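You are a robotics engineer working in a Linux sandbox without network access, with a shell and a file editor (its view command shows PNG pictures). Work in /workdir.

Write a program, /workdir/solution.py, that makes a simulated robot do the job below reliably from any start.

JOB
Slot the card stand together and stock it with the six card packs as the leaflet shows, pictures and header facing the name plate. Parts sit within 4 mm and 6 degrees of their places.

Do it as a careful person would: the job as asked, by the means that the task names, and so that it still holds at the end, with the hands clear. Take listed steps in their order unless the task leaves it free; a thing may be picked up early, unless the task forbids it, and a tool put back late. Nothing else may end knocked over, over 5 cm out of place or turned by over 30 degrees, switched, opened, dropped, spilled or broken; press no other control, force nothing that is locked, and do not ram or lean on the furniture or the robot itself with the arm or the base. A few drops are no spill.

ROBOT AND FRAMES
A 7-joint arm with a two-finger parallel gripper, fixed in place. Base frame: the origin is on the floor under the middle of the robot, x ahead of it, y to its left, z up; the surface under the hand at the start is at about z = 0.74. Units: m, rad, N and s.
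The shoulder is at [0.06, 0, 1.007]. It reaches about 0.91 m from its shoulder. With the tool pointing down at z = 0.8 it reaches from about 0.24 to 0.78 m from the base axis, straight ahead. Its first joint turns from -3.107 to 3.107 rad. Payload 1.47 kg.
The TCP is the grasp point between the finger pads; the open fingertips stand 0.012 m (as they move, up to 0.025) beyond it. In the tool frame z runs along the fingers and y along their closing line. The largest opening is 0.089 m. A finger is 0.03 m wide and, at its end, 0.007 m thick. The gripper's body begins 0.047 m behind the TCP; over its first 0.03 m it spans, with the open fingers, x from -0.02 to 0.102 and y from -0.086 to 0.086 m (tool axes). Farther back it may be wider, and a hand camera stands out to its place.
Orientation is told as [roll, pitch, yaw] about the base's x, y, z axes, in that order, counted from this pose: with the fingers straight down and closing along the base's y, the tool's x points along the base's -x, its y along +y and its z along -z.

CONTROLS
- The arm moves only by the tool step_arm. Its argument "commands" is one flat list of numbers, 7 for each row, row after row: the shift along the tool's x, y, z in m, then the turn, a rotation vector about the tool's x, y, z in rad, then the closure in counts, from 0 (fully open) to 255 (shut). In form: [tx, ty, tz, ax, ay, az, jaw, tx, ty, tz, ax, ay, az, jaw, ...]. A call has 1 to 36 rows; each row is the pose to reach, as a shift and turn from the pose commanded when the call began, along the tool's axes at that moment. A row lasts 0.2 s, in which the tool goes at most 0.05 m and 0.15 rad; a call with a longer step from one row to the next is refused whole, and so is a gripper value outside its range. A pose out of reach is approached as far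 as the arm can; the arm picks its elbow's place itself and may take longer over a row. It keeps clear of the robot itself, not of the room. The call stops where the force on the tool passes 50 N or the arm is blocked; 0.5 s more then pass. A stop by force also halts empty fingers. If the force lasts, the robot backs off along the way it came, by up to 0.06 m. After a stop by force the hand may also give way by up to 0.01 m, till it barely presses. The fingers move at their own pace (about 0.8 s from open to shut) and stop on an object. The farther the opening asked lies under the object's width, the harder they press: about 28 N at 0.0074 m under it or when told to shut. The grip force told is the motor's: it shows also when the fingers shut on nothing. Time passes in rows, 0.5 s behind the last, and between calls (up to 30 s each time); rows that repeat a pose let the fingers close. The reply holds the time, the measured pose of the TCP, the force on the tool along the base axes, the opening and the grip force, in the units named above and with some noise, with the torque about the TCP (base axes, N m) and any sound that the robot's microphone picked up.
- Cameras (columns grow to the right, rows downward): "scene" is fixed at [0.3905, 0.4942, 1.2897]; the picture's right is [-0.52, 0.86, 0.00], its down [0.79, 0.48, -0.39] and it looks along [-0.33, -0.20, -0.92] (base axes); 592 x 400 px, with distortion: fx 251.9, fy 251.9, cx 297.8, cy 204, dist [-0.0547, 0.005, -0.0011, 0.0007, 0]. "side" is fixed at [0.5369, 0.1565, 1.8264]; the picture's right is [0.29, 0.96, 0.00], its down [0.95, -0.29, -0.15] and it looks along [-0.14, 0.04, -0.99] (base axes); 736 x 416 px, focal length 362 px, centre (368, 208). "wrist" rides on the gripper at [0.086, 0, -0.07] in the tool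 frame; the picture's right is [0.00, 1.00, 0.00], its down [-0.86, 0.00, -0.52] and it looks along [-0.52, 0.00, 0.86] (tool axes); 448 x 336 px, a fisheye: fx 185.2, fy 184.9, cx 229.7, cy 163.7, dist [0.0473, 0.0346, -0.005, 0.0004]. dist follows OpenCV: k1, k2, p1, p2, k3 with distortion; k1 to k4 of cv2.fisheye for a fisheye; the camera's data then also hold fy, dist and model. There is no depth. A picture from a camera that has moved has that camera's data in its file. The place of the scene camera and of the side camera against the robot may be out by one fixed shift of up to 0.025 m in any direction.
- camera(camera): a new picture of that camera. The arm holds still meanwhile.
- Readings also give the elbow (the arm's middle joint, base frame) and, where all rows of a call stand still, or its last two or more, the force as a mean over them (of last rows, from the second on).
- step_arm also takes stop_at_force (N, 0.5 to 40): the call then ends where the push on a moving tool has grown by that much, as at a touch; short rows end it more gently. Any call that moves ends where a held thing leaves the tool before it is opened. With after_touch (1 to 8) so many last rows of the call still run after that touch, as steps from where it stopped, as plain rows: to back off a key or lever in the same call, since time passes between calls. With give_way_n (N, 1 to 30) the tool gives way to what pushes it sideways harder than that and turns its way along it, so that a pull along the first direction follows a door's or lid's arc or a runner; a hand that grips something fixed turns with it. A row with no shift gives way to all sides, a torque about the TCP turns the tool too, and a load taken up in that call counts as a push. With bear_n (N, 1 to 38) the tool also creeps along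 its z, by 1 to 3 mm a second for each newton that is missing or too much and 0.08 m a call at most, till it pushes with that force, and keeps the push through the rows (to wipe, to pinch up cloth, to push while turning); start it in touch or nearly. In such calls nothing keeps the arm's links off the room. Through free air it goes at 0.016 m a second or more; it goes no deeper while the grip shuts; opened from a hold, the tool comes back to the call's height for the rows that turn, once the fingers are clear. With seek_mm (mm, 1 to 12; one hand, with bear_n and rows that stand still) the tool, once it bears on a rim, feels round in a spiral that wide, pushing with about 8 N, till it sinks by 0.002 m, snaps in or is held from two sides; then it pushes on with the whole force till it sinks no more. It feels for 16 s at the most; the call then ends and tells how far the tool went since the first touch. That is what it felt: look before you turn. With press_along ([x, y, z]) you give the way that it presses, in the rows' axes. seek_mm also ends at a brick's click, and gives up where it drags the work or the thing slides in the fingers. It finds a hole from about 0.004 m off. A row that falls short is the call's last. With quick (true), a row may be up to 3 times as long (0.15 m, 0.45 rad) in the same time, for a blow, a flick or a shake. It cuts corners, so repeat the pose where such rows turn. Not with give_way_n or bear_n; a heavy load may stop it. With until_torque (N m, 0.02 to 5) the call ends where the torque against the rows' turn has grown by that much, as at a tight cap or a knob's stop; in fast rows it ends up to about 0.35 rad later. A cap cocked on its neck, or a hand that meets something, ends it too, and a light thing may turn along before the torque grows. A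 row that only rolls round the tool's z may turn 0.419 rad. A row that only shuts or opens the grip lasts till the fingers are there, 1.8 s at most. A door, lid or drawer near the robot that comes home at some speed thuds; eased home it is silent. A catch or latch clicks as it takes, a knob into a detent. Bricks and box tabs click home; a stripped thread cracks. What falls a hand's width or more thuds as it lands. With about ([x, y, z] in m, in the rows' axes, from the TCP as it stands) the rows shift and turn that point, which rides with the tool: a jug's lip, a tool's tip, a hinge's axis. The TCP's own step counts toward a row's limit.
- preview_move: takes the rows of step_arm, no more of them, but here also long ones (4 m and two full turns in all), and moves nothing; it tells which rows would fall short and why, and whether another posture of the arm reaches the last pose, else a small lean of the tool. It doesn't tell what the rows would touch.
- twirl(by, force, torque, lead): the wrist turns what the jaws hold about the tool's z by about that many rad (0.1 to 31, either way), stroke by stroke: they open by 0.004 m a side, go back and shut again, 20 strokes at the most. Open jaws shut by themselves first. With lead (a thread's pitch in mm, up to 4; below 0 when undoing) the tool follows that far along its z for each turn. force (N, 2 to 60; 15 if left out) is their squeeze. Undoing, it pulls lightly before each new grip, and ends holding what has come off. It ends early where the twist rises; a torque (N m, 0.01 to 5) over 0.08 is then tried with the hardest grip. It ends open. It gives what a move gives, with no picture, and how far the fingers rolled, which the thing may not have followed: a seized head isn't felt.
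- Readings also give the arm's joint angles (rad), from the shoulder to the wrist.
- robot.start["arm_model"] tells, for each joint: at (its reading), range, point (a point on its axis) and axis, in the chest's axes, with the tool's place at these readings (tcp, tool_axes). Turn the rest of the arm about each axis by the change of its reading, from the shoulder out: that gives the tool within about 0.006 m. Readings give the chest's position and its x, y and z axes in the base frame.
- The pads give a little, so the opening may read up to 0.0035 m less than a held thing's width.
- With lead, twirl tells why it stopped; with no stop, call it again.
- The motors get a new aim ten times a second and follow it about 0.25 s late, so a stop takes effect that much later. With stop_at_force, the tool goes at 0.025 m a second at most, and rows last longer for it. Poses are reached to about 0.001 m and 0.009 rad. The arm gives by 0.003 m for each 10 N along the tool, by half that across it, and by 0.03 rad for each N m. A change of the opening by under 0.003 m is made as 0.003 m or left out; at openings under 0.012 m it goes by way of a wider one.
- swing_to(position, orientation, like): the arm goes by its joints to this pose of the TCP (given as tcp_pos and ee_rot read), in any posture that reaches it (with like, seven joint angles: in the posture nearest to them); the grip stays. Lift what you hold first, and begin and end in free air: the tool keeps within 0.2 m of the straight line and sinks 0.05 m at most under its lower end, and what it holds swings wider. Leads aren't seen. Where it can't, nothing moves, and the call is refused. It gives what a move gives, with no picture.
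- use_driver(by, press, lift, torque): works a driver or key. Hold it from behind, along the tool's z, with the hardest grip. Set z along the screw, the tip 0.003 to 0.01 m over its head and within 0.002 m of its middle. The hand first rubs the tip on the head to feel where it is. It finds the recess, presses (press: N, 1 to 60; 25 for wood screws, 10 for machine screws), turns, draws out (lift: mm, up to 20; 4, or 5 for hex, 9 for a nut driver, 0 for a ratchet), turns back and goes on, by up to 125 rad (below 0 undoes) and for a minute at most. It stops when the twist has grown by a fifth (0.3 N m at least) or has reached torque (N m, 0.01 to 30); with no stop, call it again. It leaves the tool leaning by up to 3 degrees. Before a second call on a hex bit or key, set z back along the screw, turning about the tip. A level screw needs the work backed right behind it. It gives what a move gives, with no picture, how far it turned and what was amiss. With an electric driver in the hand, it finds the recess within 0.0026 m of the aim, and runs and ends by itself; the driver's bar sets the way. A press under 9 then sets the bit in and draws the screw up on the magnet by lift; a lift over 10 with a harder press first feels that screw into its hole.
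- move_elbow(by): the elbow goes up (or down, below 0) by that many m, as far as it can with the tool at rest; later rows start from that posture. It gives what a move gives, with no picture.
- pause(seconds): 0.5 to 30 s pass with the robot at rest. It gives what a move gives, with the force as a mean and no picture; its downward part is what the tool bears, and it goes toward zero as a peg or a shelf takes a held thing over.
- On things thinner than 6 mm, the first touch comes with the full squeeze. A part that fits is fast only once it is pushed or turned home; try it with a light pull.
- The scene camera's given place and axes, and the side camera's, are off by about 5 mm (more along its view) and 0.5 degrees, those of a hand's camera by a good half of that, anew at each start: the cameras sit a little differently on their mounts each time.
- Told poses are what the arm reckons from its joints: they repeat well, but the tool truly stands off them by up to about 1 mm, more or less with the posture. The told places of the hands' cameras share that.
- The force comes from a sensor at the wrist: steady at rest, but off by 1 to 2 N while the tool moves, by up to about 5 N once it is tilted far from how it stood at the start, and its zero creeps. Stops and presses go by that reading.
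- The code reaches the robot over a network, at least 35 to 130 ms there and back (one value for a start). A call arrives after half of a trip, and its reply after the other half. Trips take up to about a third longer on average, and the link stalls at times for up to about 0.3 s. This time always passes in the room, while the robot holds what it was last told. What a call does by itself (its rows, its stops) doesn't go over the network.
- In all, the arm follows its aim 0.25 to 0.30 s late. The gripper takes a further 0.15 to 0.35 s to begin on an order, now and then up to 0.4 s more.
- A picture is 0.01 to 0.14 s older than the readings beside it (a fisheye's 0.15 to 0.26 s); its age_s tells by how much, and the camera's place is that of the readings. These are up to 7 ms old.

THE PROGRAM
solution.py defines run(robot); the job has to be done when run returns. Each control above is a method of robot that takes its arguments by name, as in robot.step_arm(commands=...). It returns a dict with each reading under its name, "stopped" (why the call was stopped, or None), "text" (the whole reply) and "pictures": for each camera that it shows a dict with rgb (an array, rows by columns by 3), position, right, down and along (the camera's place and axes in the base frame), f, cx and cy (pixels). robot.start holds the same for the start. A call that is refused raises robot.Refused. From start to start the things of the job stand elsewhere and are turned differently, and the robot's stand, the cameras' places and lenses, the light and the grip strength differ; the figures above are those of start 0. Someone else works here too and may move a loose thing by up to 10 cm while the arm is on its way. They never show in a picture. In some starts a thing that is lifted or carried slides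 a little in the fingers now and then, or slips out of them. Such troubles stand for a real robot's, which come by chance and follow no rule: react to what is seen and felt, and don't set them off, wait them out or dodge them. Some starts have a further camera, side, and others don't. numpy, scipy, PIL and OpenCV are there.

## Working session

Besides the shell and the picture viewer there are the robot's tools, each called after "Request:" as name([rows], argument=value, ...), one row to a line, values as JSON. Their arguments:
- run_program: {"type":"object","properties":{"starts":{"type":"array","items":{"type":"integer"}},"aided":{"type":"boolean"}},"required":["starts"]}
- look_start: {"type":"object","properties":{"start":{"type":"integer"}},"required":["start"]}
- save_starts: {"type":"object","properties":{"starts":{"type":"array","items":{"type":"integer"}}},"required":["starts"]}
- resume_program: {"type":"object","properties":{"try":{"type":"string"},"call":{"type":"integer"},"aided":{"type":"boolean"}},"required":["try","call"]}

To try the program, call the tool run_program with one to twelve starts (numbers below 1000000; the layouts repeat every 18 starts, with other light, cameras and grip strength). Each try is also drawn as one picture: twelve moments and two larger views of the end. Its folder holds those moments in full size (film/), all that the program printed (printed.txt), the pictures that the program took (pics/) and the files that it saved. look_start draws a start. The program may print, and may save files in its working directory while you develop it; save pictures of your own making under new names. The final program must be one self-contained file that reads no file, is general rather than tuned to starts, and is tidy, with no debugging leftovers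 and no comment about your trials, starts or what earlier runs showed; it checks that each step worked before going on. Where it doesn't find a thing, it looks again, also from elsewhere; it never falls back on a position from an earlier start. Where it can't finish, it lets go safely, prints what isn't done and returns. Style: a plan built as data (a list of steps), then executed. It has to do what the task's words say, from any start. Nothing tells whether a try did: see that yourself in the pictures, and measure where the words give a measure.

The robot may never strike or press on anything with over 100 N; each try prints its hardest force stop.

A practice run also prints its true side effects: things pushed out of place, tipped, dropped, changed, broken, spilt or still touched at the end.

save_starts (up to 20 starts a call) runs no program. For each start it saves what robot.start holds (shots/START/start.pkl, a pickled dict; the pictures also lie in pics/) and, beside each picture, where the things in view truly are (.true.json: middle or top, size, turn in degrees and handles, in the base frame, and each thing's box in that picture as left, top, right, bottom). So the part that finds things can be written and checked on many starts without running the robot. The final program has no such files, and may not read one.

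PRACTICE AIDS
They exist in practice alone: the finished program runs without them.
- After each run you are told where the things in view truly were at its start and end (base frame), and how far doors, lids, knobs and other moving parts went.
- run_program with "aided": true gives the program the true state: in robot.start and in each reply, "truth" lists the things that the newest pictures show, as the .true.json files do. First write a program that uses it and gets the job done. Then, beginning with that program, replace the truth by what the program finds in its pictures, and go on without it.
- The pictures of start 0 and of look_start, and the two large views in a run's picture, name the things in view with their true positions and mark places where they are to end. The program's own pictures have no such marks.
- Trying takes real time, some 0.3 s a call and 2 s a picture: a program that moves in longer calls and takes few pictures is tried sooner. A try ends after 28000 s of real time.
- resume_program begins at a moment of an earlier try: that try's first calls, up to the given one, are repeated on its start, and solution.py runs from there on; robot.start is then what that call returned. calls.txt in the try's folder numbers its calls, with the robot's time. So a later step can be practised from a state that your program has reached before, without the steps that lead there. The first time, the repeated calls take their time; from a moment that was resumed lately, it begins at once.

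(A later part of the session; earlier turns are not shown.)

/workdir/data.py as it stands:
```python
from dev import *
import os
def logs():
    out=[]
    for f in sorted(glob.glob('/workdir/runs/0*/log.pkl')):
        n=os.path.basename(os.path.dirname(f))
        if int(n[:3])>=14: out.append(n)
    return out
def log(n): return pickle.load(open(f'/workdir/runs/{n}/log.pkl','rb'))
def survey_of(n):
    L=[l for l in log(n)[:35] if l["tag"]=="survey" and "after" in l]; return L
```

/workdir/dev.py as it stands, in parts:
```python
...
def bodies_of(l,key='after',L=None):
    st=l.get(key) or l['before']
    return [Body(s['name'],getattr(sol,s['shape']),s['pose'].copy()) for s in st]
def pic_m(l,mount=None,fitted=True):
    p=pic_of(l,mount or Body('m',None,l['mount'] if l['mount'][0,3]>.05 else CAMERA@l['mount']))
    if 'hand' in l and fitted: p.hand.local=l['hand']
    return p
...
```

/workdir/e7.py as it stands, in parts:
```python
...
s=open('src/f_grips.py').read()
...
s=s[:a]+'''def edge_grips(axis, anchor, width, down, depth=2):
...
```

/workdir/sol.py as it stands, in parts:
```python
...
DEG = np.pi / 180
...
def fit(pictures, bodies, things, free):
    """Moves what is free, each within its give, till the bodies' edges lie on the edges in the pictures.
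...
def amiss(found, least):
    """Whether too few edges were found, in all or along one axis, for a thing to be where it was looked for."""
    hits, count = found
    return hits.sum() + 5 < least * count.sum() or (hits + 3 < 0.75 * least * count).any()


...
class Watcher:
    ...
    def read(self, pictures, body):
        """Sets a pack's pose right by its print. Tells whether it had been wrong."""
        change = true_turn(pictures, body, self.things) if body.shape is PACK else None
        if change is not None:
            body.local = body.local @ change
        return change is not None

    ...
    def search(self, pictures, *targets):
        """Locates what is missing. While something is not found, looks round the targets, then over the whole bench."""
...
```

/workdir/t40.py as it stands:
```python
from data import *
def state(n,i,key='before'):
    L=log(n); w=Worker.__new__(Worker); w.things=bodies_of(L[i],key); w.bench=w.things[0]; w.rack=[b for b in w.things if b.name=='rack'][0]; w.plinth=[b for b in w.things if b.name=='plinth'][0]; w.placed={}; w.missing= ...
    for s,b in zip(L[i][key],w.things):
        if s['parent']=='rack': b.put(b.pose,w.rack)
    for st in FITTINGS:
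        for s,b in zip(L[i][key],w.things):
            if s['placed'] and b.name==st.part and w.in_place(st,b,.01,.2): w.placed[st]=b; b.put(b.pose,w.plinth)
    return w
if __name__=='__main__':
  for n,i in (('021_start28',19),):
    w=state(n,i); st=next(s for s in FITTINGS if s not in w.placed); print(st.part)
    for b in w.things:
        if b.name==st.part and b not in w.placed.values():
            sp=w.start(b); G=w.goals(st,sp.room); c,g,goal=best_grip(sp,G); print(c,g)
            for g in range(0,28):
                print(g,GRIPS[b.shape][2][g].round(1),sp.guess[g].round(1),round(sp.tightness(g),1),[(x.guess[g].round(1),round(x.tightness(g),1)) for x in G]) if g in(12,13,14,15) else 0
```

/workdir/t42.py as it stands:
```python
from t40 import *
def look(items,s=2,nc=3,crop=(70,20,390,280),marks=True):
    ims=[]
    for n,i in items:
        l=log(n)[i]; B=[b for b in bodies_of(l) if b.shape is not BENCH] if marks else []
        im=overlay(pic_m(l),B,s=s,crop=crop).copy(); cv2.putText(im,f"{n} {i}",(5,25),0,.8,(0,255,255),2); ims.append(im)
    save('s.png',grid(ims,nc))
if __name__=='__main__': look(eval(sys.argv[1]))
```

```bash
cd /workdir; for f in runs/02[1-5]*/detail.txt; do awk -v f=$f 'prev ~ /^adjust/ && $0 ~ /^\*\* lose/ {print f; print "   ", substr(prev,1,14), substr(prev,38); print "   ", $0; g=4; prev=$0; next} g>0 {if ($0 ~ /find|lose/) print "   ", substr($0,1,100); g--} {prev=$0}' $f; done | cut -c1-260 | head -120
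```

```text
runs/022_start36/detail.txt
    adjust 3 #16 2 0.1 rack:0.99 low :0.94 tall:0.97 tall:0.94 righ:0.94 head:0.98 plin:0.99 stra:0.97 stra:0.95 sunf:0.97 sunf:0.96 rose:0.96 rose:0.91 shel:0.56 shel:0.97 shel:0.79
    ** lose shelf
      find left side True 3 0.97,0.97,[0.49 0.39 0.81 0.97]#13 0.97,0.97,[0.49 0.39 0.8  0.97]#12 0.07,0
      find shelf True 3 0.39,0.93,[0.34 0.64 0.37 0.93]#5 0.39,0.94,[0.32 0.63 0.37 0.94]#1 0.00,0.00,0#
runs/022_start42/detail.txt
    adjust 3 #38 2 .2 rack:0.87 tall:0.49 left:0.95 head:0.96 plin:0.90 stra:0.99 stra:0.93 sunf:0.00 sunf:0.80 rose:0.00 rose:0.95 shel:0.90 shel:0.00 shel:0.97 righ:0.91 low :0.89
    ** lose tall rail
      find tall rail True 3 0.84,0.99,[0.18 0.16 0.88 0.99]#24 0.83,0.99,[0.18 0.16 0.88 0.99]#19 0.83,0
      find tall rail True 3 0.05,0.98,[0.05 0.3  0.18 0.98]#3 0.01,0.71,[0.05 0.28 0.18 0.71]#1 0.00,0.0
runs/023_start48/detail.txt
    adjust 3 #24 2 0.3 rack:0.97 low :0.76 tall:0.74 tall:0.88 righ:0.87 head:0.81 plin:0.44 stra:0.95 stra:0.98 sunf:0.95 sunf:0.92 rose:0.91 rose:0.93 shel:0.89 shel:0.91 shel:0.92
    ** lose plinth
      find left side True 3 0.82,0.97,[0.39 0.3  0.73 0.97]#1 0.00,0.00,0#0 0.00,0.00,[-0.06 -0.21 -0.05
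      find plinth True 3 0.46,0.96,[0.54 0.66 0.   0.96]#1 0.00,0.00,0#0 n2 0s [370.9 220.2 764.    0.  
runs/025_start57/detail.txt
    adjust 3 #150  0.4 rack:0.99 low :0.50 tall:0.71 tall:0.68 left:0.93 righ:0.89 head:0.93 plin:0.97 stra:0.91 stra:0.88 sunf:0.94 sunf:0.82 shel:0.00 shel:0.63 shel:0.80 rose:0.93 rose:0.26
    ** lose rose pack
      find rose pack False 3 0.31/100 3s [543.5 556.7 791.5 -64.4 -12.7 -72.5]
      find rose pack False 7 0.29/232 7s [546.8 567.5 791.8 -75.7 -24.  -90.6]
      find rose pack False 13 0.20/280 10s [ 542.3  554.4  781.1 -117.1 -107.7   52.2]
      find rose pack False 19 0.25/227 15s [ 534.3  552.1  789.1 -121.4  -77.1  -10.9]
runs/025_start63/detail.txt
    adjust 3 #62 0 1 rack:0.85 low :0.94 tall:0.95 tall:0.97 left:0.76 righ:0.78 head:0.94 plin:0.90 stra:0.96 stra:0.25 sunf:0.96 sunf:0.98 rose:0.96 shel:0.72 shel:0.90 shel:0.91
    ** lose strawberry pack
      find rose pack True 3 0.99/221 1s [494.6 104.8 783.7 -64.5 168.   -0.6]
      find strawberry pack True 3 0.99/370 1s [624.5 149.1 756.  -46.   95.4 -96.2]
runs/025_start66/detail.txt
    adjust 3 #70 1 .1 rack:0.98 low :0.90 tall:0.87 tall:0.95 left:0.78 righ:0.80 head:0.90 plin:0.84 stra:0.97 stra:0.99 sunf:0.96 sunf:0.71 rose:0.97 rose:0.94 shel:0.46 shel:0.97
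    ** lose shelf
      find shelf True 3 0.95/236 2s [ 454.2  319.1  778.8 -107.9   54.2  -52. ]
      find shelf False 3 0.65/134 6s [314.5 208.8 910.  -55.7 -50.6  73.4]
      find shelf False 3 0.65/134 6s [314.5 208.8 910.  -55.7 -50.6  73.4]
      find shelf False 7 0.33/369 15s [305.9 226.9 928.8  32.5  32.8  78.2]
runs/025_start66/detail.txt
    adjust 3 #124  0.1 rack:0.96 low :0.96 tall:0.86 tall:0.72 left:0.66 righ:0.48 head:0.78 plin:0.86 stra:0.95 stra:0.96 sunf:0.99 sunf:0.99 rose:0.97 rose:0.97 shel:0.91 shel:0.75 shel:0.68
    ** lose shelf
      find shelf False 3 0.42/96 6s [437.6 245.2 773.3  61.6  33.8  73.1]
      find shelf False 7 0.23/67 12s [ 859.2  -86.5  767.8  -25.8   42.2 -146.2]
      find shelf False 13 0.57/44 25s [ 727.5  360.   751.3    3.6    0.9 -116.3]
      find shelf False 19 0.60/290 38s [ 749.6  335.1  752.2  -12.4   32.3 -132.1]
runs/025_start69/detail.txt
    adjust 3 #80 - .1 rack:0.98 low :0.95 tall:0.90 tall:0.85 left:0.82 righ:0.91 head:0.97 plin:0.96 stra:0.38 stra:0.98 sunf:0.97 rose:0.99 rose:0.97 shel:0.90 shel:0.93 shel:0.72
    ** lose strawberry pack
      find sunflower pack True 3 0.98/184 1s [ 600.    55.   756.2   39.2 -103.8 -102.9]
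      find strawberry pack True 3 0.98/174 1s [531.4 -10.1 755.7  38.3 103.4 103. ]
```

```bash
cd /workdir; grep -n -E '^\*\*|find|move ' runs/025_start57/detail.txt | cut -c1-160 | sed -n '12,75p'
```

```text
15:move left side final w5 lean 0>0
24:move right side final w5 lean 0>0
32:move low rail final w5 lean 1>0
40:move tall rail final w5 lean 0>0
48:move tall rail final w5 lean 0>0
56:move header final w5 lean 0>0
64:move shelf final w4 lean 15>15
75:move shelf final w4 lean 0>0
80:** t323 #42 TROUBLE test drop shelf z1.057
82:** lose shelf
85:  find shelf True 3 0.88/165 1s [457.3  76.3 761.   91.3  -3.5  -4.3]
87:** move shelf aside w4 lean 0>0
95:** move shelf aside w4 lean 35>55
103:move shelf final w4 lean 0>0
114:** move shelf aside w29 lean 15>15
122:move shelf final w4 lean 0>0
133:move rose pack final w76 lean 0>0
139:** t578 #69 TROUBLE test drop rose pack z1.076
141:** lose rose pack
144:  find rose pack True 3 0.97/263 1s [464.7  48.6 764.1 101.5 -24.  -19.4]
146:** move rose pack aside w76 lean 31>62
154:** move rose pack aside w20 lean 35>55
162:move rose pack final w76 lean 0>0
168:** t737 #82 TROUBLE test drop rose pack z1.078
170:** lose rose pack
173:  find rose pack False 3 0.65/108 3s [320.2 559.6 843.   56.  -31.7 -46.5]
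174:  find rose pack False 7 0.59/215 6s [ 297.   559.6  827.2  -59.4   41.8 -153.8]
175:  find rose pack False 13 0.20/13 9s [464.4 238.1 784.   -0.1  -0.5 -47.8]
176:  find rose pack False 19 0.40/325 15s [390.1 587.4 775.5 100.8 -78.6  93.5]
178:move rose pack final w76 lean 0>0
180:** read turned rose pack
181:** move rose pack aside w20 lean 55>35
189:** move rose pack aside w20 lean 55>35
197:move rose pack final w76 lean 0>0
205:** t1018 #114 TROUBLE no rose pack can be taken None z0.969
209:  find rose pack True 3 0.78/79 3s [330.3 580.8 883.6  79.9   6.4 -46.2]
211:** move rose pack aside w20 lean 56>15
213:** lose rose pack
214:** t1063 #118 TROUBLE the rose pack is not where it was None z0.927
218:  find rose pack False 3 0.24/143 3s [ 539.   566.1  791.5 -108.7  -20.6  -42.4]
219:  find rose pack False 7 0.35/278 6s [559.2 568.6 775.9 -77.5  33.1 -42.7]
220:  find rose pack False 13 0.20/271 11s [ 543.2  556.1  791.3 -107.   -62.8  -34.6]
221:  find rose pack False 19 0.38/288 16s [530.4 545.  787.9 -52.9  -1.5 -74.3]
223:** t1178 #137 TROUBLE no rose pack can be taken None z1.035
227:  find rose pack False 3 0.40/82 3s [569.4 574.1 758.6 -83.7  35.4 -38. ]
228:  find rose pack True 7 0.39/184 7s [566.8 561.  775.8 -70.1  16.1 -50.7]
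229:** read turned rose pack
231:** t1236 #144 TROUBLE no rose pack can be taken None z1.100
236:** t1282 #147 TROUBLE no rose pack can be taken None z1.099
241:** lose rose pack
242:  find rose pack False 3 0.31/100 3s [543.5 556.7 791.5 -64.4 -12.7 -72.5]
243:  find rose pack False 7 0.29/232 7s [546.8 567.5 791.8 -75.7 -24.  -90.6]
244:  find rose pack False 13 0.20/280 10s [ 542.3  554.4  781.1 -117.1 -107.7   52.2]
245:  find rose pack False 19 0.25/227 15s [ 534.3  552.1  789.1 -121.4  -77.1  -10.9]
247:** t1411 #166 TROUBLE no rose pack can be taken None z1.034
251:  find rose pack True 3 0.47/71 0s [568.2 562.5 776.7 -89.4 -55.2  14.3]
252:** read turned rose pack
254:** t1451 #169 TROUBLE no rose pack can be taken None z1.099
```

```bash
cd /workdir; grep -n -E '^\*\*|find|move |heard|left the' runs/025_start65/detail.txt | cut -c1-200 | sed -n '20,95p'
```

```text
86:  >> 346.9 ['heard: thud'] None
87:** t348 #45 TROUBLE test drop shelf z1.066
89:** lose shelf
92:  find shelf True 3 0.95/250 1s [742.2 161.9 746.9  -0.1   0.   37.7]
94:move shelf final w4 lean 15>15
105:move shelf final w4 lean 0>0
110:  >> 415.6 ['stopped in row 6: the held thing left the tool; the commanded pose is now the measured one'] stopped in row 6: the held thing left the tool; the commanded pose is now the measured one
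111:** t416 #55 TROUBLE the part slipped out of the fingers shelf z0.916
113:** lose shelf
116:  find shelf True 3 0.97/317 1s [665.  293.1 747.3  -0.3   0.  -47.4]
118:move shelf final w4 lean 0>0
123:** t458 #60 TROUBLE the part slipped out of the fingers shelf z0.913
125:** lose shelf
128:  find shelf True 3 0.94/178 4s [ 476.9  232.7  804.    40.3  -40.4 -136. ]
130:move shelf final w4 lean 44>0
141:move rose pack final w76 lean 15>15
146:  >> 554.6 ['heard: thud'] None
147:** t557 #70 TROUBLE test drop rose pack z1.075
149:** lose rose pack
152:  find rose pack True 3 0.99/139 1s [673.5 167.6 784.1  -0.2  -0.6 172.9]
154:move rose pack final w76 lean 0>0
156:** read turned rose pack
157:** move rose pack aside w20 lean 0>0
165:** move rose pack aside w20 lean 35>55
170:  >> 650.8 ['heard: thud, thud', 'stopped in row 12: the held thing left the tool; the commanded pose is now the measured one'] stopped in row 12: the held thing left the tool; the commanded pose 
171:** t651 #80 TROUBLE the part slipped out of the fingers rose pack z0.965
173:** lose rose pack
176:  find rose pack True 3 0.97/180 1s [783.  -57.2 756.4  81.5  44.5  44.5]
178:** move rose pack aside w76 lean 28>62
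183:  >> 711.2 ['heard: thud', 'stopped in row 7: the held thing left the tool; the commanded pose is now the measured one'] stopped in row 7: the held thing left the tool; the commanded pose is now t
184:** t711 #85 TROUBLE the part slipped out of the fingers rose pack z0.885
186:** lose rose pack
189:  find rose pack True 3 0.99/186 1s [ 545.   407.1  784.1 -110.2  142.1   -0.2]
191:** move rose pack aside w20 lean 25>65
199:move rose pack final w76 lean 0>0
201:** read turned rose pack
202:** move rose pack aside w20 lean 55>35
207:** t812 #95 TROUBLE the part slipped out of the fingers rose pack z0.926
209:** lose rose pack
212:  find rose pack True 3 0.97/195 1s [ 642.4  286.7  784.7 -165.3   70.5    0. ]
214:** move rose pack aside w20 lean 55>35
219:  >> 862.6 ['heard: thud', 'stopped in row 17: the held thing left the tool; the commanded pose is now the measured one'] stopped in row 17: the held thing left the tool; the commanded pose is now
220:** t863 #100 TROUBLE the part slipped out of the fingers rose pack z1.018
222:** lose rose pack
225:  find rose pack True 3 0.99/201 1s [662.2 298.3 756.   60.   82.3  82.5]
227:move rose pack final w76 lean 0>0
235:** t928 #107 TROUBLE no rose pack can be taken None z0.969
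240:** t963 #110 TROUBLE no rose pack can be taken None z1.097
245:** t996 #113 TROUBLE no rose pack can be taken None z1.097
250:** t1027 #116 TROUBLE no rose pack can be taken None z1.096
255:** t1060 #119 TROUBLE no rose pack can be taken None z1.097
260:** t1093 #122 TROUBLE no rose pack can be taken None z1.097
265:** t1125 #125 TROUBLE no rose pack can be taken None z1.097
```

```bash
cd /workdir; sed -n '105,130p;157,234p' runs/025_start65/detail.txt | cut -c1-170; head -c 1500 runs/025_start65/calls.txt; for f in runs/02[0-5]*/detail.txt; do echo $(basename $(dirname $f)) $(grep -c 'slipped out' $f); done | awk '$2>0' | tr '\n' ';'
```

```text
move shelf final w4 lean 0>0
53 t407 take shelf 0.96/102 d[0.2 0.1 0.1 0.0 0.1 -0.1] hand[-0.3 -0.4 0.9] 
  feel False 0.5 -0.3 0.9 -0.2 -0.1 -0.3 | 0.2 0.2 0.4
54 t412 take shelf 0.98/86 d[-0.1 -0.5 -0.3 -0.0 -0.1 0.2] hand[-0.3 -0.4 1.1] 
  feel False -0.1 -0.6 0.2 -0.1 0.0 0.2 | 0.3 0.1 -0.1
  >> 415.6 ['stopped in row 6: the held thing left the tool; the commanded pose is now the measured one'] stopped in row 6: the held thing left the tool; the commanded po
** t416 #55 TROUBLE the part slipped out of the fingers shelf z0.916
   at ['attempt', 'install', 'shift_part', 'shift_part', 'put', 'go', 'follow', 'send']
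** lose shelf
  feel False -0.5 -0.6 0.6 0.0 0.0 0.0 | 0.2 0.0 0.0
adjust 3 #58 0.3 2.1 -0.7 -0.1 0.1 -0.3 rack:0.98 low :0.90 tall:0.93 tall:0.92 left:0.96 righ:0.78 head:0.95 plin:0.89 stra:0.97 stra:0.95 sunf:0.96 sunf:0.97 rose:0.98 
  find shelf True 3 0.97/317 1s [665.  293.1 747.3  -0.3   0.  -47.4]
adjust 3 #58 0.3 2.1 -0.7 -0.1 0.1 -0.3 rack:0.98 low :0.90 tall:0.94 tall:0.92 left:0.96 righ:0.78 head:0.94 plin:0.86 stra:0.97 stra:0.93 sunf:0.96 sunf:0.97 rose:0.98 
move shelf final w4 lean 0>0
58 t444 take shelf 0.96/97 d[-0.0 -0.5 0.1 0.0 -0.0 0.3] hand[-0.2 0.1 0.9] 
  feel False -0.4 -0.3 -0.1 0.1 0.1 -0.1 | 0.2 0.2 0.3
59 t449 take shelf 0.98/86 d[0.3 0.7 1.0 0.0 0.1 0.1] hand[-0.3 -0.3 0.8] 
  feel False -0.2 -0.1 0.3 0.1 0.1 -0.1 | 0.3 0.2 -0.2
** t458 #60 TROUBLE the part slipped out of the fingers shelf z0.913
   at ['attempt', 'install', 'shift_part', 'shift_part', 'put', 'go', 'go', 'follow', 'send']
** lose shelf
  feel False -0.1 -0.6 -0.5 -0.1 -0.0 0.0 | 0.3 0.2 -0.2
adjust 3 #63 0.3 2.1 -0.7 -0.1 0.1 -0.3 rack:0.99 low :0.71 tall:0.86 tall:0.87 left:0.79 righ:0.82 head:0.95 plin:0.92 stra:0.97 stra:0.00 sunf:0.97 sunf:0.80 rose:0.97 
  find shelf True 3 0.94/178 4s [ 476.9  232.7  804.    40.3  -40.4 -136. ]
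adjust 3 #63 0.3 2.1 -0.7 -0.1 0.1 -0.3 rack:0.99 low :0.77 tall:0.92 tall:0.87 left:0.83 righ:0.84 head:0.95 plin:0.94 stra:0.97 stra:0.00 sunf:0.98 sunf:0.80 rose:0.97 
move shelf final w4 lean 44>0
** move rose pack aside w20 lean 0>0
74 t604 take rose pack 0.98/97 d[0.0 -0.2 -0.1 -0.1 -0.0 -0.0] hand[0.1 -0.6 0.9] 
  feel False -0.1 -0.5 0.2 -0.1 0.0 -0.1 | 0.2 0.1 0.0
75 t609 take rose pack 0.98/89 d[-0.3 0.5 -0.2 -0.2 -0.3 0.1] hand[0.2 -0.4 1.2] 
  feel False 0.2 -0.4 -0.3 -0.1 0.0 -0.1 | 0.2 0.0 -0.7
76 t618 measure_load rose pack 0.98/85 d[-0.3 0.0 -0.1 -0.0 0.0 0.1] hand[1.0 -1.9 0.6] 
  feel True -0.1 -0.3 -6.3 0.3 -0.2 0.3 | 0.1 0.1 0.2
77 t625 put rose pack 0.98/97 d[0.1 0.5 0.1 0.4 -0.0 0.1] hand[0.7 -0.9 0.3] 
** move rose pack aside w20 lean 35>55
78 t640 take rose pack 0.98/104 d[-0.1 -0.2 -0.2 -0.1 0.0 -0.1] hand[-0.5 -1.3 0.1] 
  feel False -0.5 -0.6 0.1 -0.0 -0.3 0.0 | 0.2 0.0 0.2
79 t646 take rose pack 0.98/133 d[0.3 0.4 -0.4 -0.2 0.1 0.3] hand[-0.7 -0.9 1.1] 
  feel False -0.7 0.3 0.1 -0.0 -0.3 0.0 | 0.5 0.0 -0.3
  >> 650.8 ['heard: thud, thud', 'stopped in row 12: the held thing left the tool; the commanded pose is now the measured one'] stopped in row 12: the held thing left the
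** t651 #80 TROUBLE the part slipped out of the fingers rose pack z0.965
   at ['attempt', 'install', 'shift_part', 'shift_part', 'put', 'go', 'go', 'follow', 'send']
** lose rose pack
  feel False 0.1 -0.2 0.1 0.0 -0.1 0.0 | 0.2 0.2 -0.1
adjust 3 #83 0.3 2.1 -0.7 -0.1 0.1 -0.3 rack:0.71 low :0.75 tall:0.77 tall:0.89 left:0.92 righ:0.83 head:0.93 plin:0.98 stra:0.97 stra:0.98 sunf:0.98 sunf:0.98 rose:0.98 
  find rose pack True 3 0.97/180 1s [783.  -57.2 756.4  81.5  44.5  44.5]
adjust 3 #83 0.3 2.1 -0.7 -0.1 0.1 -0.3 rack:0.71 low :0.71 tall:0.76 tall:0.89 left:0.90 righ:0.83 head:0.93 plin:0.97 stra:0.97 stra:0.98 sunf:0.98 sunf:0.98 rose:0.98 
** move rose pack aside w76 lean 28>62
83 t692 take rose pack 0.98/123 d[0.5 -0.2 0.4 0.0 -0.1 0.1] hand[-0.7 -2.1 1.2] 
  feel False 0.1 0.3 0.6 0.0 0.0 -0.1 | 0.2 0.4 0.3
84 t698 take rose pack 0.95/98 d[0.1 -0.4 -0.5 0.1 0.0 -0.0] hand[-0.8 -1.8 1.0] 
  feel False -0.0 0.4 0.2 0.0 0.0 -0.1 | 0.3 0.3 -0.5
  >> 711.2 ['heard: thud', 'stopped in row 7: the held thing left the tool; the commanded pose is now the measured one'] stopped in row 7: the held thing left the tool; t
** t711 #85 TROUBLE the part slipped out of the fingers rose pack z0.885
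   at ['attempt', 'install', 'shift_part', 'shift_part', 'put', 'go', 'go', 'follow', 'send']
** lose rose pack
  feel False 0.0 -0.2 -0.6 -0.1 -0.1 -0.0 | 0.6 0.1 -0.1
adjust 3 #88 0.3 2.1 -0.7 -0.1 0.1 -0.3 rack:0.98 low :0.92 tall:0.90 tall:0.92 left:0.80 righ:0.92 head:0.96 plin:0.80 stra:0.88 stra:0.00 sunf:0.95 sunf:0.00 rose:0.70 
  find rose pack True 3 0.99/186 1s [ 545.   407.1  784.1 -110.2  142.1   -0.2]
adjust 3 #88 0.3 2.1 -0.7 -0.1 0.1 -0.3 rack:0.98 low :0.91 tall:0.92 tall:0.92 left:0.80 righ:0.89 head:0.91 plin:0.81 stra:0.88 stra:0.00 sunf:0.95 sunf:0.00 rose:0.80 
** move rose pack aside w20 lean 25>65
88 t752 take rose pack 0.97/100 d[0.2 -0.1 0.1 -0.2 0.1 0.0] hand[-1.1 -0.4 -0.1] left side:0.30
  feel False -0.1 0.2 -0.2 -0.1 -0.1 0.2 | 0.1 -0.3 0.1
89 t758 take rose pack 0.96/105 d[0.7 0.3 0.4 -0.1 0.0 0.1] hand[-1.1 -0.5 -0.3] 
  feel False 0.2 -0.1 -0.1 -0.2 -0.1 0.1 | 0.2 0.0 -0.4
90 t769 measure_load rose pack 0.98/105 d[0.1 0.1 -0.0 -0.0 -0.1 -0.0] hand[1.4 -0.2 2.0] shelf:0.09
  feel True 5.1 -0.1 -2.2 0.1 0.2 0.2 | 0.3 0.0 0.1
91 t776 put rose pack 0.98/105 d[1.2 -0.6 0.0 -0.0 -0.1 -0.1] hand[1.3 -0.6 0.6] 
move rose pack final w76 lean 0>0
92 t784 take rose pack 0.99/195 d[-0.7 0.4 0.1 -0.0 -0.0 0.0] hand[-0.7 -0.3 1.0] 
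** read turned rose pack
** move rose pack aside w20 lean 55>35
93 t802 take rose pack 0.98/101 d[-0.0 -0.4 0.5 0.0 0.1 -0.0] hand[0.6 -0.7 1.3] 
  feel False -0.3 0.4 0.0 -0.0 0.1 0.1 | 0.4 0.1 0.0
94 t808 take rose pack 0.91/119 d[0.3 0.4 0.4 -0.4 0.0 -0.2] hand[1.1 -0.5 1.5] 
  feel False -0.3 0.5 0.6 0.0 -0.0 0.0 | 0.2 0.0 -0.7
** t812 #95 TROUBLE the part slipped out of the fingers rose pack z0.926
   at ['attempt', 'install', 'shift_part', 'shift_part', 'put', 'go', 'go', 'follow', 'send']
** lose rose pack
  feel False 0.1 0.1 0.2 0.0 0.0 0.1 | 0.4 0.1 -0.3
adjust 3 #98 0.3 2.1 -0.7 -0.1 0.1 -0.3 rack:0.99 low :0.93 tall:0.95 tall:0.88 left:0.90 righ:0.85 head:0.87 plin:0.90 stra:0.93 stra:0.97 sunf:0.94 sunf:0.97 rose:0.95 
  find rose pack True 3 0.97/195 1s [ 642.4  286.7  784.7 -165.3   70.5    0. ]
adjust 3 #98 0.3 2.1 -0.7 -0.1 0.1 -0.3 rack:0.99 low :0.93 tall:0.95 tall:0.89 left:0.90 righ:0.85 head:0.89 plin:0.92 stra:0.92 stra:0.97 sunf:0.94 sunf:0.97 rose:0.95 
** move rose pack aside w20 lean 55>35
98 t851 take rose pack 0.97/72 d[-0.0 0.1 -0.2 0.1 -0.0 -0.0] hand[1.3 -0.9 1.8] 
  feel False -0.2 -0.0 0.0 -0.2 0.1 0.2 | 0.3 -0.1 -0.1
99 t857 take rose pack 0.88/15 d[0.0 0.3 -0.0 0.1 -0.0 -0.1] hand[1.9 -0.2 2.2] header:0.43
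  feel False 0.0 0.6 -0.3 -0.2 0.1 0.1 | 0.4 0.1 -0.8
  >> 862.6 ['heard: thud', 'stopped in row 17: the held thing left the tool; the commanded pose is now the measured one'] stopped in row 17: the held thing left the tool;
** t863 #100 TROUBLE the part slipped out of the fingers rose pack z1.018
   at ['attempt', 'install', 'shift_part', 'shift_part', 'put', 'go', 'go', 'follow', 'send']
** lose rose pack
  feel False 0.1 0.3 -0.3 0.0 -0.1 0.1 | 0.5 0.0 -0.2
adjust 3 #103 0.3 2.1 -0.7 -0.1 0.1 -0.3 rack:0.99 low :0.86 tall:0.96 tall:0.93 left:0.88 righ:0.91 head:0.95 plin:0.86 stra:0.96 stra:0.94 sunf:0.95 sunf:0.98 rose:0.97
  find rose pack True 3 0.99/201 1s [662.2 298.3 756.   60.   82.3  82.5]
adjust 3 #103 0.3 2.1 -0.7 -0.1 0.1 -0.3 rack:0.99 low :0.87 tall:0.96 tall:0.94 left:0.88 righ:0.91 head:0.96 plin:0.89 stra:0.96 stra:0.96 sunf:0.95 sunf:0.98 rose:0.97
move rose pack final w76 lean 0>0
103 t905 take rose pack 0.99/196 d[-0.3 -0.4 0.0 0.0 0.1 -0.2] hand[-1.1 -1.3 0.5] 
  feel False 0.1 -0.1 0.8 -0.3 0.0 -0.2 | 0.2 0.1 -0.1
104 t910 take rose pack 0.94/200 d[-0.4 0.6 -0.8 -0.1 -0.1 0.1] hand[-1.1 -1.3 0.8] 
  feel False -0.0 -0.1 0.5 -0.3 0.0 -0.2 | 0.3 0.1 -0.5
105 t918 measure_load rose pack 0.99/200 d[0.0 0.1 0.0 -0.3 -0.1 0.0] hand[-0.6 -0.3 0.0] 
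  feel True -0.4 0.9 -4.7 0.2 0.1 0.3 | 0.1 0.0 0.8
106 t928 put rose pack 0.99/137 d[0.0 -0.5 -1.1 1.1 -0.0 -0.1] hand[-0.5 -0.1 0.2] 
1 2.0 s step_arm
2 2.1 s camera
3 9.5 s step_arm
4 9.6 s camera
5 13.1 s step_arm
6 14.0 s move_elbow
7 14.1 s camera
8 17.2 s step_arm
9 18.6 s move_elbow
10 18.7 s camera
11 22.0 s step_arm
12 23.2 s move_elbow
13 23.3 s camera
14 26.2 s step_arm
15 26.4 s camera
16 29.9 s step_arm
17 30.8 s move_elbow
18 30.9 s camera
19 35.2 s step_arm
20 36.2 s move_elbow
21 36.3 s camera
22 45.7 s step_arm
23 45.8 s camera
24 50.1 s step_arm
25 50.2 s camera
26 54.5 s step_arm
27 54.6 s camera
28 80.5 s step_arm
29 88.0 s step_arm
30 89.0 s move_elbow
31 89.1 s camera
32 90.5 s step_arm
33 92.4 s step_arm
34 94.1 s step_arm
35 94.2 s camera
36 95.8 s step_arm
37 102.8 s step_arm
38 102.9 s camera
39 104.1 s step_arm
40 106.4 s step_arm
41 107.8 s step_arm
42 109.7 s step_arm
43 109.8 s camera
44 111.0 s step_arm
45 114.7 s step_arm
46 115.7 s move_elbow
47 115.8 s camera
48 117.2 s step_arm
49 119.2 s step_arm
50 120.9 s step_arm
51 121.0 s camera
52 122.6 s step_arm
53 128.8 s step_arm
54 128.9 s camera
55 130.1 s step_arm
56 132.1 s step_arm
57 133.6 s step_arm
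58 135.4 s step_arm
59 135.6 s camera
60 137.2 s step_arm
61 144.3 s step_arm
62 145.5 s move_elbow
63 145.6 s camera
64 147.0 s step_arm
65 149.1 s step_arm
66 150.7 s step_arm
67 150.8 s camera
68 152.5 s step_arm
69 158.2 s step_arm
70 159.2 s move_elbow
71 159.3 s camera
72 160.6 s step_arm
73 163.6 s step_arm
74 165.0 s step_arm
75 166.9 s step_arm
76 167.0 s camera
77 168.4 s step_arm
78 172.6 s step_arm
79 173.6 s move_e020_start0 1;020_start14 1;020_start17 3;020_start4 1;020_start9 3;021_start19 2;021_start21 3;021_start23 4;021_start24 3;023_start41 2;023_start48 2;024_start40 2;024_start43 3;025_start59 2;025_start60 4;025_start63 2;025_start65 6;
```

```bash
cd /workdir; cat t43.py; python -c "
from t42 import *
look([('025_start65',i) for i in (100,101,102)],s=2,nc=3)"; time python t43.py "[('025_start65',107)]"
```

```text
from t40 import *
from t34 import solve
from collections import Counter
def why(sp,g):
    tool,width=sp.tools[g],GRIPS[sp.shape][1][g]
    if not np.isfinite(sp.guess[g]): return 'strain'
    if sp.itself.gap(tool,hand_boxes(opening(width,True)))<.0015: return 'self'
    hand=hand_boxes(opening(width) if sp.taking else max(width,opening(.005,True)))
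    for pose in [tool,*(tool@shift(z=-b) for b in (.012,.025,.045)),*(shift(*w)@tool for w in sp.way)]:
        for o in sp.room.bodies:
            if Room([o]).gap(pose,hand,.008)<(.0015 if sp.taking else .0004): return o.name
    return 'ok' if np.isfinite(sp.cost(g)) else 'arm'
if __name__=='__main__':
  for n,i in eval(sys.argv[1]):
    w=state(n,i,'after'); st=next(s for s in FITTINGS if s not in w.placed)
    b=[b for b in w.things if b.name==st.part and b.parent is None][0]; sp=w.start(b); W=GRIPS[b.shape][1]
    print(n,st.part,'tilt',np.arccos(abs(b.pose[2,:3]).max())/DEG)
    for width in np.unique(W): print('  w',round(width*1000),dict(Counter(why(sp,g) for g in np.flatnonzero(W==width))))
    print(solve(w,st))
{'l': 626, 'r': 626, 'low': 558, 'tall': 582, 'head': 434, 'shelf': 1220, 'pack': 2224}
025_start65 rose pack tilt 0.09164039489927571
  w 20 {'strain': 592}
  w 76 {'bench': 204, 'strain': 1354, 'leaflet': 19, 'tall rail': 24, 'left side': 14, 'arm': 6, 'low rail': 3, 'sunflower pack': 2, 'header': 6}
['FAIL']
real	0m17.563s
user	0m17.220s
sys	0m0.278s
```

View /workdir/v/s.png

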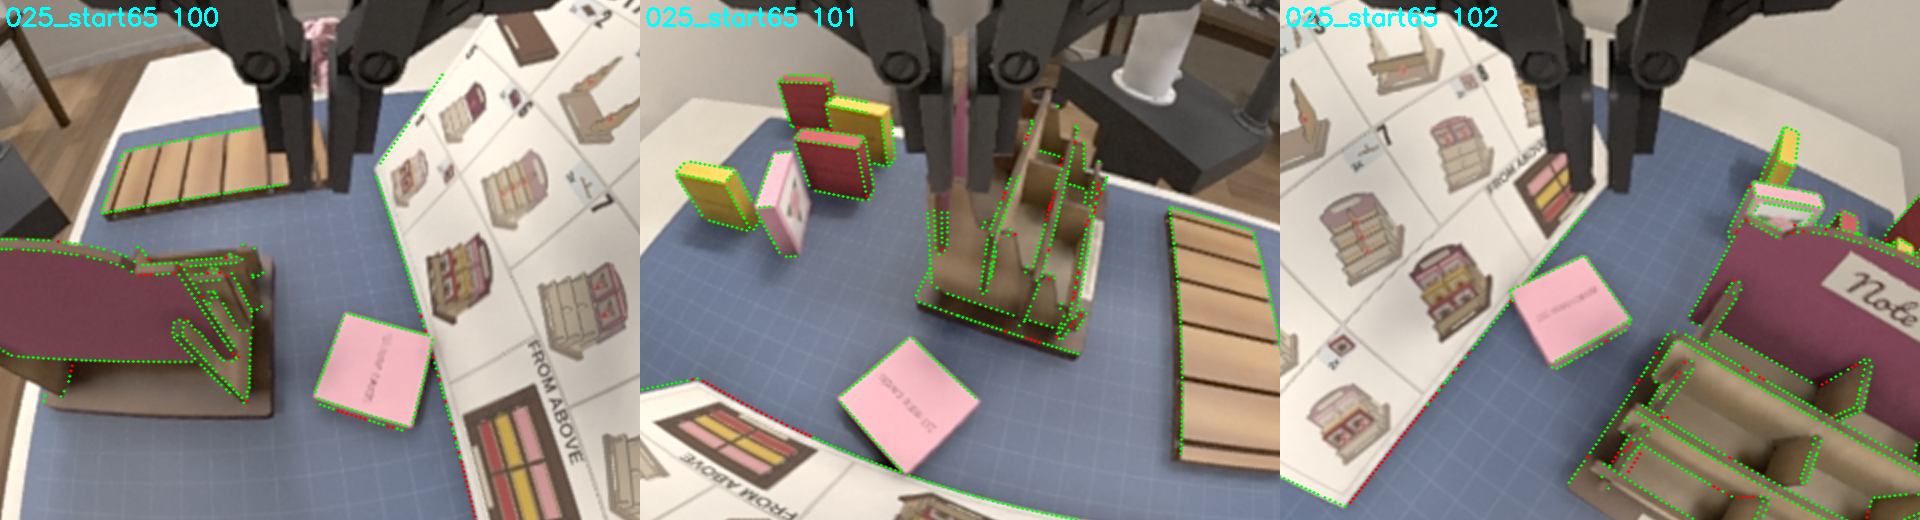

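```bash
cd /workdir; cat > t54.py <<'E'
import glob,re
from dev import *
for f in sorted(glob.glob('runs/02[0-9]*/detail.txt')):
    Ls=open(f).read().split('\n')
    for i,l in enumerate(Ls):
        if 'slipped out' in l:
            name=re.search(r'fingers (.*) z',l); nm=name[1] if name else '?'
            r=next((x for x in Ls[i:i+25] if f'find {nm} True' in x),None)
            tt=next(x for x in Ls[i::-1] if ' take ' in x); dt=int(re.search(r't(\d+)',l)[1])-int(re.search(r' t(\d+)',tt)[1])
            o=''
            if r:
                v=np.array(r[r.rindex('[')+1:r.rindex(']')].split(),float); R=Rotation.from_rotvec(v[3:]*DEG).as_matrix(); o=f'z{v[2]:.0f} up {R[2].round(2)}'
            print(f.split('/')[1],nm,l.split()[-1],f'+{dt}s',o)
E
python t54.py; sed -n 1,60p t34.py
```

```text
020_start0 header z0.901 +2s z752 up [ 0. -0.  1.]
020_start14 shelf z0.882 +4s z762 up [0.01 1.   0.  ]
020_start17 shelf z0.936 +4s z747 up [0.01 0.   1.  ]
020_start17 shelf z0.832 +1s z746 up [-0.  0.  1.]
020_start17 rose pack z0.993 +10s z880 up [ 0.98  0.17 -0.12]
020_start4 sunflower pack z1.036 +8s z763 up [ 0.03  0.99 -0.14]
020_start9 header z0.900 +2s z752 up [-0.01 -0.07  1.  ]
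020_start9 shelf z1.054 +6s z748 up [ 0. -0.  1.]
020_start9 rose pack z1.082 +6s z770 up [-0.38 -0.92 -0.  ]
021_start19 shelf z1.041 +4s z746 up [ 0.01 -0.    1.  ]
021_start19 shelf z0.921 +4s z746 up [ 0.01 -0.    1.  ]
021_start21 right side z0.963 +3s z753 up [ 0.08 -0.01  1.  ]
021_start21 shelf z0.964 +4s z746 up [-0. -0.  1.]
021_start21 rose pack z1.013 +5s z784 up [-0.  0.  1.]
021_start23 header z0.969 +3s z752 up [-0. -0.  1.]
021_start23 shelf z1.064 +5s z747 up [ 0. -0.  1.]
021_start23 shelf z0.916 +3s z747 up [ 0.   -0.01  1.  ]
021_start23 shelf z0.976 +5s z759 up [-0.   -1.    0.02]
021_start24 shelf z1.065 +10s z751 up [-0.01 -0.01  1.  ]
021_start24 shelf z0.882 +3s z746 up [-0.  0.  1.]
021_start24 shelf z0.959 +6s z746 up [-0. -0.  1.]
023_start41 left side z0.886 +1s z766 up [-0.84 -0.    0.54]
023_start41 left side z0.858 +22s z752 up [-0.07 -0.    1.  ]
023_start48 left side z0.805 +1s z773 up [-1.   -0.04  0.04]
023_start48 left side z0.808 +2s 
024_start40 shelf z0.962 +3s z747 up [0. 0. 1.]
024_start40 rose pack z1.084 +9s z784 up [ 0. -0. -1.]
024_start43 low rail z0.906 +3s z766 up [0.   1.   0.01]
024_start43 strawberry pack z0.906 +4s z754 up [-0.02  1.   -0.02]
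024_start43 strawberry pack z0.890 +4s z784 up [-0. -0. -1.]
025_start59 rose pack z1.078 +7s z784 up [-0.   -0.01  1.  ]
025_start59 strawberry pack z1.083 +7s z754 up [-0.02  1.    0.02]
025_start60 low rail z0.873 +3s z752 up [0.   0.01 1.  ]
025_start60 tall rail z0.867 +13s z767 up [-0. -0.  1.]
025_start60 rose pack z0.903 +8s z767 up [-0.24 -0.97  0.01]
025_start60 rose pack z0.905 +4s z756 up [-0. -1.  0.]
025_start63 rose pack z0.927 +4s z756 up [-0.01  1.   -0.  ]
025_start63 rose pack z0.946 +13s z881 up [0.01 0.   1.  ]
025_start65 shelf z0.916 +4s z747 up [ 0. -0.  1.]
025_start65 shelf z0.913 +9s z804 up [-0.32  0.61  0.72]
025_start65 rose pack z0.965 +5s z756 up [-0.  1.  0.]
025_start65 rose pack z0.885 +13s z784 up [-0. -0. -1.]
025_start65 rose pack z0.926 +4s z785 up [-0. -0. -1.]
025_start65 rose pack z1.018 +6s z756 up [ 0.  1. -0.]
# planner dry run for dropped parts
from t3 import world
from dev import *
import time
print({k:len(v[0]) for k,v in zip('l r low tall head shelf pack'.split(),GRIPS.values())})
def setup(i,upto):
    w=Worker.__new__(Worker); w.things,_=world(i); w.bench,_,w.rack=w.things[:3]; w.plinth=[b for b in w.things if b.name=='plinth'][0]; w.placed={}
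    for st in FITTINGS[:upto]:
        b=[b for b in w.things if b.name==st.part and b not in w.placed.values()][0]; b.put(w.place(st),w.plinth); w.placed[st]=b
    return w
def solve(w,st):
    out=[]
    for hop in range(5):
        m=next(filter(None,w.moves(st)),None)
        if m is None: return out+['FAIL']
        b,g,goal,fin=m; L=lambda T:int(lean_of(T)/DEG+.5)
        out.append(f"{b.name[:3]} w{GRIPS[b.shape][1][g]*1000:.0f} {L(b.pose@GRIPS[b.shape][0][g])}>{L(goal.tools[g])}")
        b.put(goal.pose)
        if fin: return out
    return out+['LOOP']
if __name__=='__main__':
  rng=np.random.default_rng(int(sys.argv[1]))
  for k in eval(sys.argv[2]):
    i=rng.integers(18); w=setup(i,k); st=FITTINGS[k]; b=[b for b in w.things if b.name==st.part and b not in w.placed.values()][0]
    room=w.room(b)
    for _ in range(1000):
        t=rng.random(); c=t*w.plinth.pose[:3,3]+(1-t)*b.pose[:3,3]+rng.normal(size=3)*.06
        lie=LIES[b.shape][rng.integers(1,3)]
        if b.shape is SHELF and rng.random()<.5: lie=turn(Y,147*DEG)
        T=flat(c[0],c[1],0,rng.random()*7)@lie@shift(*-b.shape.boxes[:,0].mean(0)); T=shift(z=MAT-lowest(T,b.shape.boxes))@T
        if room.gap(shift(z=.003)@T,b.shape.boxes)>.002 and np.abs((inverse(w.bench.pose)@T)[:2,3]/(.39,.28)).max()<.9: break
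    b.put(T); t=time.time(); print(i,st.part,fmt(inverse(w.bench.pose)@T)[:3].round(),(lie[2,:3]).round(1),solve(w,st),f'{time.time()-t:.0f}s',flush=True)
```

```bash
cd /workdir; sed -i "s/w.placed={}$/w.placed={}; w.failed=[]/" t34.py; grep -n "failed" t34.py t35.py | head; (timeout 560 python t34.py 1 "[9,10,11,12,13,14]*5" > o1.txt 2>&1 &) ; timeout 560 python t34.py 2 "[6,7,8]*6+[9,11,13]*4" > o2.txt 2>&1; sleep 5; cat o1.txt o2.txt | cut -c1-200
```

```text
t34.py:7:    w=Worker.__new__(Worker); w.things,_=world(i); w.bench,_,w.rack=w.things[:3]; w.plinth=[b for b in w.things if b.name=='plinth'][0]; w.placed={}; w.failed=[]
{'l': 626, 'r': 626, 'low': 558, 'tall': 582, 'head': 434, 'shelf': 1220, 'pack': 2224}
8 rose pack [ 136. -151.   10.] [0. 1. 0.] ['ros w76 28>62', 'ros w20 35>55', 'ros w76 0>0'] 25s
6 rose pack [ 166. -218.   10.] [ 0. -1.  0.] ['ros w76 28>62', 'ros w76 0>0'] 15s
2 sunflower pack [174. -38.  10.] [0. 1. 0.] ['sun w76 28>62', 'sun w20 25>65', 'sun w76 0>0'] 31s
13 sunflower pack [ 162. -227.   10.] [ 0. -1.  0.] ['sun w76 15>15', 'sun w76 0>0', 'sun w76 28>62', 'sun w76 0>0'] 42s
2 strawberry pack [ 165. -148.   10.] [ 0. -1.  0.] ['str w76 0>0', 'str w76 28>62', 'str w76 0>0', 'str w76 30>60', 'str w76 0>0'] 50s
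1 strawberry pack [ 186. -126.   10.] [ 0. -1.  0.] ['str w76 15>15', 'str w76 28>62', 'str w76 0>0'] 32s
5 rose pack [  87. -172.   10.] [0. 1. 0.] ['ros w76 0>0'] 16s
1 rose pack [229.  30.  10.] [ 0. -1.  0.] ['ros w76 0>0', 'ros w76 28>62', 'ros w76 0>0'] 31s
16 sunflower pack [202. -90.  10.] [0. 1. 0.] ['sun w76 28>62', 'sun w20 35>55', 'sun w76 0>0'] 34s
11 sunflower pack [ 292. -174.   10.] [0. 1. 0.] ['str w20 0>0', 'sun w76 28>62', 'sun w20 35>55', 'sun w76 0>0'] 66s
1 strawberry pack [ 174. -146.   10.] [0. 1. 0.] ['str w76 28>62', 'str w76 0>0'] 9s
6 strawberry pack [ 294. -173.   10.] [ 0. -1.  0.] ['str w76 30>60', 'str w76 0>0'] 15s
5 rose pack [294. -67.  10.] [ 0. -1.  0.] ['ros w76 15>15', 'ros w76 55>35'] 7s
9 rose pack [197. -98.  10.] [0. 1. 0.] ['str w76 0>0', 'ros w76 30>60', 'ros w20 28>62', 'ros w76 0>0'] 67s
14 sunflower pack [ 255. -105.   10.] [0. 1. 0.] ['sun w76 0>0'] 15s
0 sunflower pack [ 242. -102.   10.] [ 0. -1.  0.] ['sun w76 0>0', 'sun w76 28>62', 'sun w76 0>0'] 27s
0 strawberry pack [ 193. -201.   10.] [0. 1. 0.] ['str w76 28>62', 'str w20 25>65', 'str w76 0>0'] 22s
6 strawberry pack [ 304. -213.   10.] [ 0. -1.  0.] ['str w76 28>62', 'str w76 0>0'] 16s
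17 rose pack [321. -14.  10.] [ 0. -1.  0.] ['ros w76 0>0'] 15s
2 rose pack [ 185. -143.   10.] [0. 1. 0.] ['ros w76 28>62', 'ros w76 0>0'] 14s
{'l': 626, 'r': 626, 'low': 558, 'tall': 582, 'head': 434, 'shelf': 1220, 'pack': 2224}
15 shelf [266. -42.  47.] [-0.5  0.  -0.8] ['she w4 0>0', 'she w4 15>15'] 55s
2 shelf [ 211. -181.   14.] [ 0. -1.  0.] ['she w4 0>0', 'she w4 65>25'] 19s
12 shelf [-99. -10.  47.] [-0.5  0.  -0.8] ['FAIL'] 14s
17 shelf [ 177. -100.   14.] [0. 1. 0.] ['she w4 0>0', 'she w4 55>35'] 10s
14 shelf [293.  29.  47.] [-0.5  0.  -0.8] ['she w4 0>0'] 14s
14 shelf [ 76. -22.  47.] [-0.5  0.  -0.8] ['FAIL'] 52s
12 shelf [225. -75.  14.] [0. 1. 0.] ['she w4 0>0', 'she w4 65>25'] 12s
16 shelf [  27. -238.   47.] [-0.5  0.  -0.8] ['she w4 0>0'] 20s
0 shelf [-126.  -13.   47.] [-0.5  0.  -0.8] ['FAIL'] 12s
4 shelf [  86. -186.   47.] [-0.5  0.  -0.8] ['she w4 15>15'] 14s
2 shelf [332. -87.  14.] [ 0. -1.  0.] ['she w4 0>0', 'she w4 65>25'] 21s
3 shelf [  32. -250.   14.] [0. 1. 0.] ['she w4 0>0', 'she w4 35>55', 'she w4 0>0'] 18s
6 shelf [ 161. -159.   14.] [0. 1. 0.] ['she w4 0>0', 'she w4 65>25'] 13s
3 shelf [283.  58.  47.] [-0.5  0.  -0.8] ['she w4 0>0'] 17s
7 shelf [150. -61.  14.] [0. 1. 0.] ['she w4 0>0', 'she w4 28>62', 'she w4 0>0'] 17s
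4 shelf [  76. -104.   47.] [-0.5  0.  -0.8] ['she w4 15>15'] 14s
14 shelf [232.  53.  47.] [-0.5  0.  -0.8] ['she w4 0>0'] 14s
7 shelf [-153. -150.   47.] [-0.5  0.  -0.8] ['she w4 62>60', 'she w4 0>0', 'she w4 28>62', 'she w4 0>0'] 26s
4 rose pack [142. -43.  10.] [0. 1. 0.] ['ros w76 30>60', 'ros w20 35>55', 'ros w76 0>0'] 22s
4 sunflower pack [216. -96.  10.] [ 0. -1.  0.] ['sun w76 28>62'] 0s
2 strawberry pack [ 270. -101.   10.] [ 0. -1.  0.] ['str w76 0>0', 'str w76 28>62', 'str w76 0>0', 'str w76 30>60', 'str w76 0>0'] 48s
8 rose pack [ 162. -125.   10.] [0. 1. 0.] ['ros w76 30>60', 'ros w20 25>65', 'ros w76 0>0'] 23s
11 sunflower pack [200. -93.  10.] [ 0. -1.  0.] ['sun w76 0>0', 'sun w76 28>62'] 6s
1 strawberry pack [ 259. -228.   10.] [ 0. -1.  0.] ['str w76 0>0', 'str w76 55>35'] 9s
7 rose pack [-80. -37.  10.] [0. 1. 0.] ['ros w76 0>0'] 22s
15 sunflower pack [171. -54.  10.] [ 0. -1.  0.] ['sun w76 30>60', 'sun w76 0>0'] 9s
13 strawberry pack [ 173. -243.   10.] [ 0. -1.  0.] ['str w76 0>0', 'str w76 28>62', 'str w76 0>0'] 19s
17 rose pack [ 318. -148.   10.] [ 0. -1.  0.] ['ros w76 0>0', 'ros w76 55>35'] 8s
15 sunflower pack [ 335. -161.   10.] [ 0. -1.  0.] ['sun w76 0>0', 'sun w76 28>62'] 9s
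9 strawberry pack [ 242. -221.   10.] [ 0. -1.  0.] ['str w76 0>0', 'str w76 28>62'] 9s
```

```bash
cd /workdir; pkill -f t34.py; cat > t55.py <<'E'
# shares of the placed shelves / rails: after release and in circles; and the same with the part moved away (simulated by testing before it is there)
from t40 import *
for n in logs():
    if int(n[:3])<24: continue
    L=log(n); out=[]
    for i,l in enumerate(L):
        if l['tag']=='put' and l.get('name')=='shelf' and l['after'][l['index']]['placed']:
            B=bodies_of(l); b=B[l['index']]; f=fit([pic_m(l)],[b],B,{})[b]
            out.append(f"{'!' if amiss(f,.5) else ''}"+'|'.join(f'{h:.0f}/{c:.0f}' for h,c in f.T))
    print(n,'  '.join(out))
L=log('025_start66')
for idx in ((62,63,64),(67,68,69)):
    B=bodies_of(L[idx[0]],'before'); print([L[i]['tag'] for i in idx])
    b=[b for b,s in zip(B,L[idx[0]]['before']) if s['placed']and b.name=='shelf'][-1]
    for i in idx: print(fit([pic_m(L[i])],[b],B,{})[b].ravel())
E
python t55.py
```

```text
024_start38 45/51|12/14|11/12  44/44|20/24|10/10  47/51|10/14|7/12
024_start40 1/2|14/14|9/10  2/2|11/13|6/10  39/44|23/27|8/8
024_start43 52/52|14/14|12/12  47/47|23/25|10/10  50/50|27/27|10/10
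024_start44 0/2|14/14|8/10  40/44|17/24|9/10  2/2|11/12|9/14
024_start45 !13/46|14/14|11/12  0/0|0/0|0/0  48/54|23/28|10/10
024_start46 54/54|15/16|10/12  36/47|22/26|8/10  2/2|8/10|11/16
024_start50 47/49|14/14|8/10  34/44|9/14|7/10  43/44|17/26|8/8
024_start52 20/21|14/14|13/14  52/54|21/25|9/10  53/54|25/28|10/10
024_start53 34/56|14/14|12/14  42/52|22/26|11/12  1/2|12/14|9/10
024_start54 27/44|14/14|11/12  33/39|20/25|9/10  41/44|26/27|8/8
025_start55 41/44|12/14|11/12  27/44|23/24|10/10  24/32|21/25|10/10
025_start57 57/57|15/15|12/12  52/52|25/27|10/10  55/55|27/28|9/9
025_start59 34/44|14/14|12/12  39/44|20/25|10/10  35/38|23/25|10/10
025_start60 2/2|14/14|10/10  2/2|13/14|7/10  50/51|26/26|9/10
025_start63 0/2|14/14|8/10  25/44|22/25|9/10  38/49|24/27|8/8
025_start65 42/44|14/14|12/12  51/53|14/14|10/10  45/45|23/27|10/10
025_start66 0/2|11/14|8/10
025_start69 2/2|11/11|15/16  39/41|23/25|10/10  24/44|24/26|9/10
['take_stock', 'take_stock', 'take_stock']
[ 3. 12.  4.  7. 19.  4.]
[10. 14. 10. 40. 21. 12.]
[29.  3.  4. 32.  6.  5.]
['take_stock', 'take_stock', 'take_stock']
[ 2.  5.  4. 43.  7.  6.]
[0. 0. 0. 0. 0. 0.]
[ 4. 17.  8. 11. 29.  9.]
```

```bash
cd /workdir; grep -h -E 'find .* True [0-9]+ 0\.[0-8][0-9]/' runs/02[3-5]*/detail.txt /dev/null | cut -c1-110 | sort -k5 | awk '{print}' | head -70; grep -c 'find .* True' runs/02[4-5]*/detail.txt | awk -F: '{s+=$2} END {print s}'
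```

```text
  find shelf True 13 0.73/62 27s [ 752.1  320.6  759.7   41.5 -101.4 -100.1]
  find shelf True 19 0.73/77 40s [756.1 322.5 762.3 -84.9 -34.9  36.1]
  find rack True 7 0.88/1235 2s [ -2.1 492.  746.    0.   -0.  -41.1]
  find rack True 7 0.88/1588 2s [133.3 349.  746.   -0.    0.  -45. ]
  find shelf True 3 0.88/165 1s [457.3  76.3 761.   91.3  -3.5  -4.3]
  find rack True 7 0.89/1499 2s [192.7 319.8 746.    0.    0.  -45.2]
  find rose pack True 10 0.86/309 2s [584.7 -33.  784.9  -0.2   0.1 131. ]
  find sunflower pack True 10 0.89/274 2s [768.3 198.6 784.9 162.2  77.6   0.8]
  find sunflower pack True 10 0.89/290 2s [772.1  22.3 784.1  63.2 168.4  -0.5]
  find rose pack True 3 0.47/71 0s [568.2 562.5 776.7 -89.4 -55.2  14.3]
  find rose pack True 3 0.78/79 3s [330.3 580.8 883.6  79.9   6.4 -46.2]
  find tall rail True 3 0.85/492 1s [402.4 190.4 766.8  -0.4  -0.2 148.9]
  find rose pack True 7 0.39/184 7s [566.8 561.  775.8 -70.1  16.1 -50.7]
244
```

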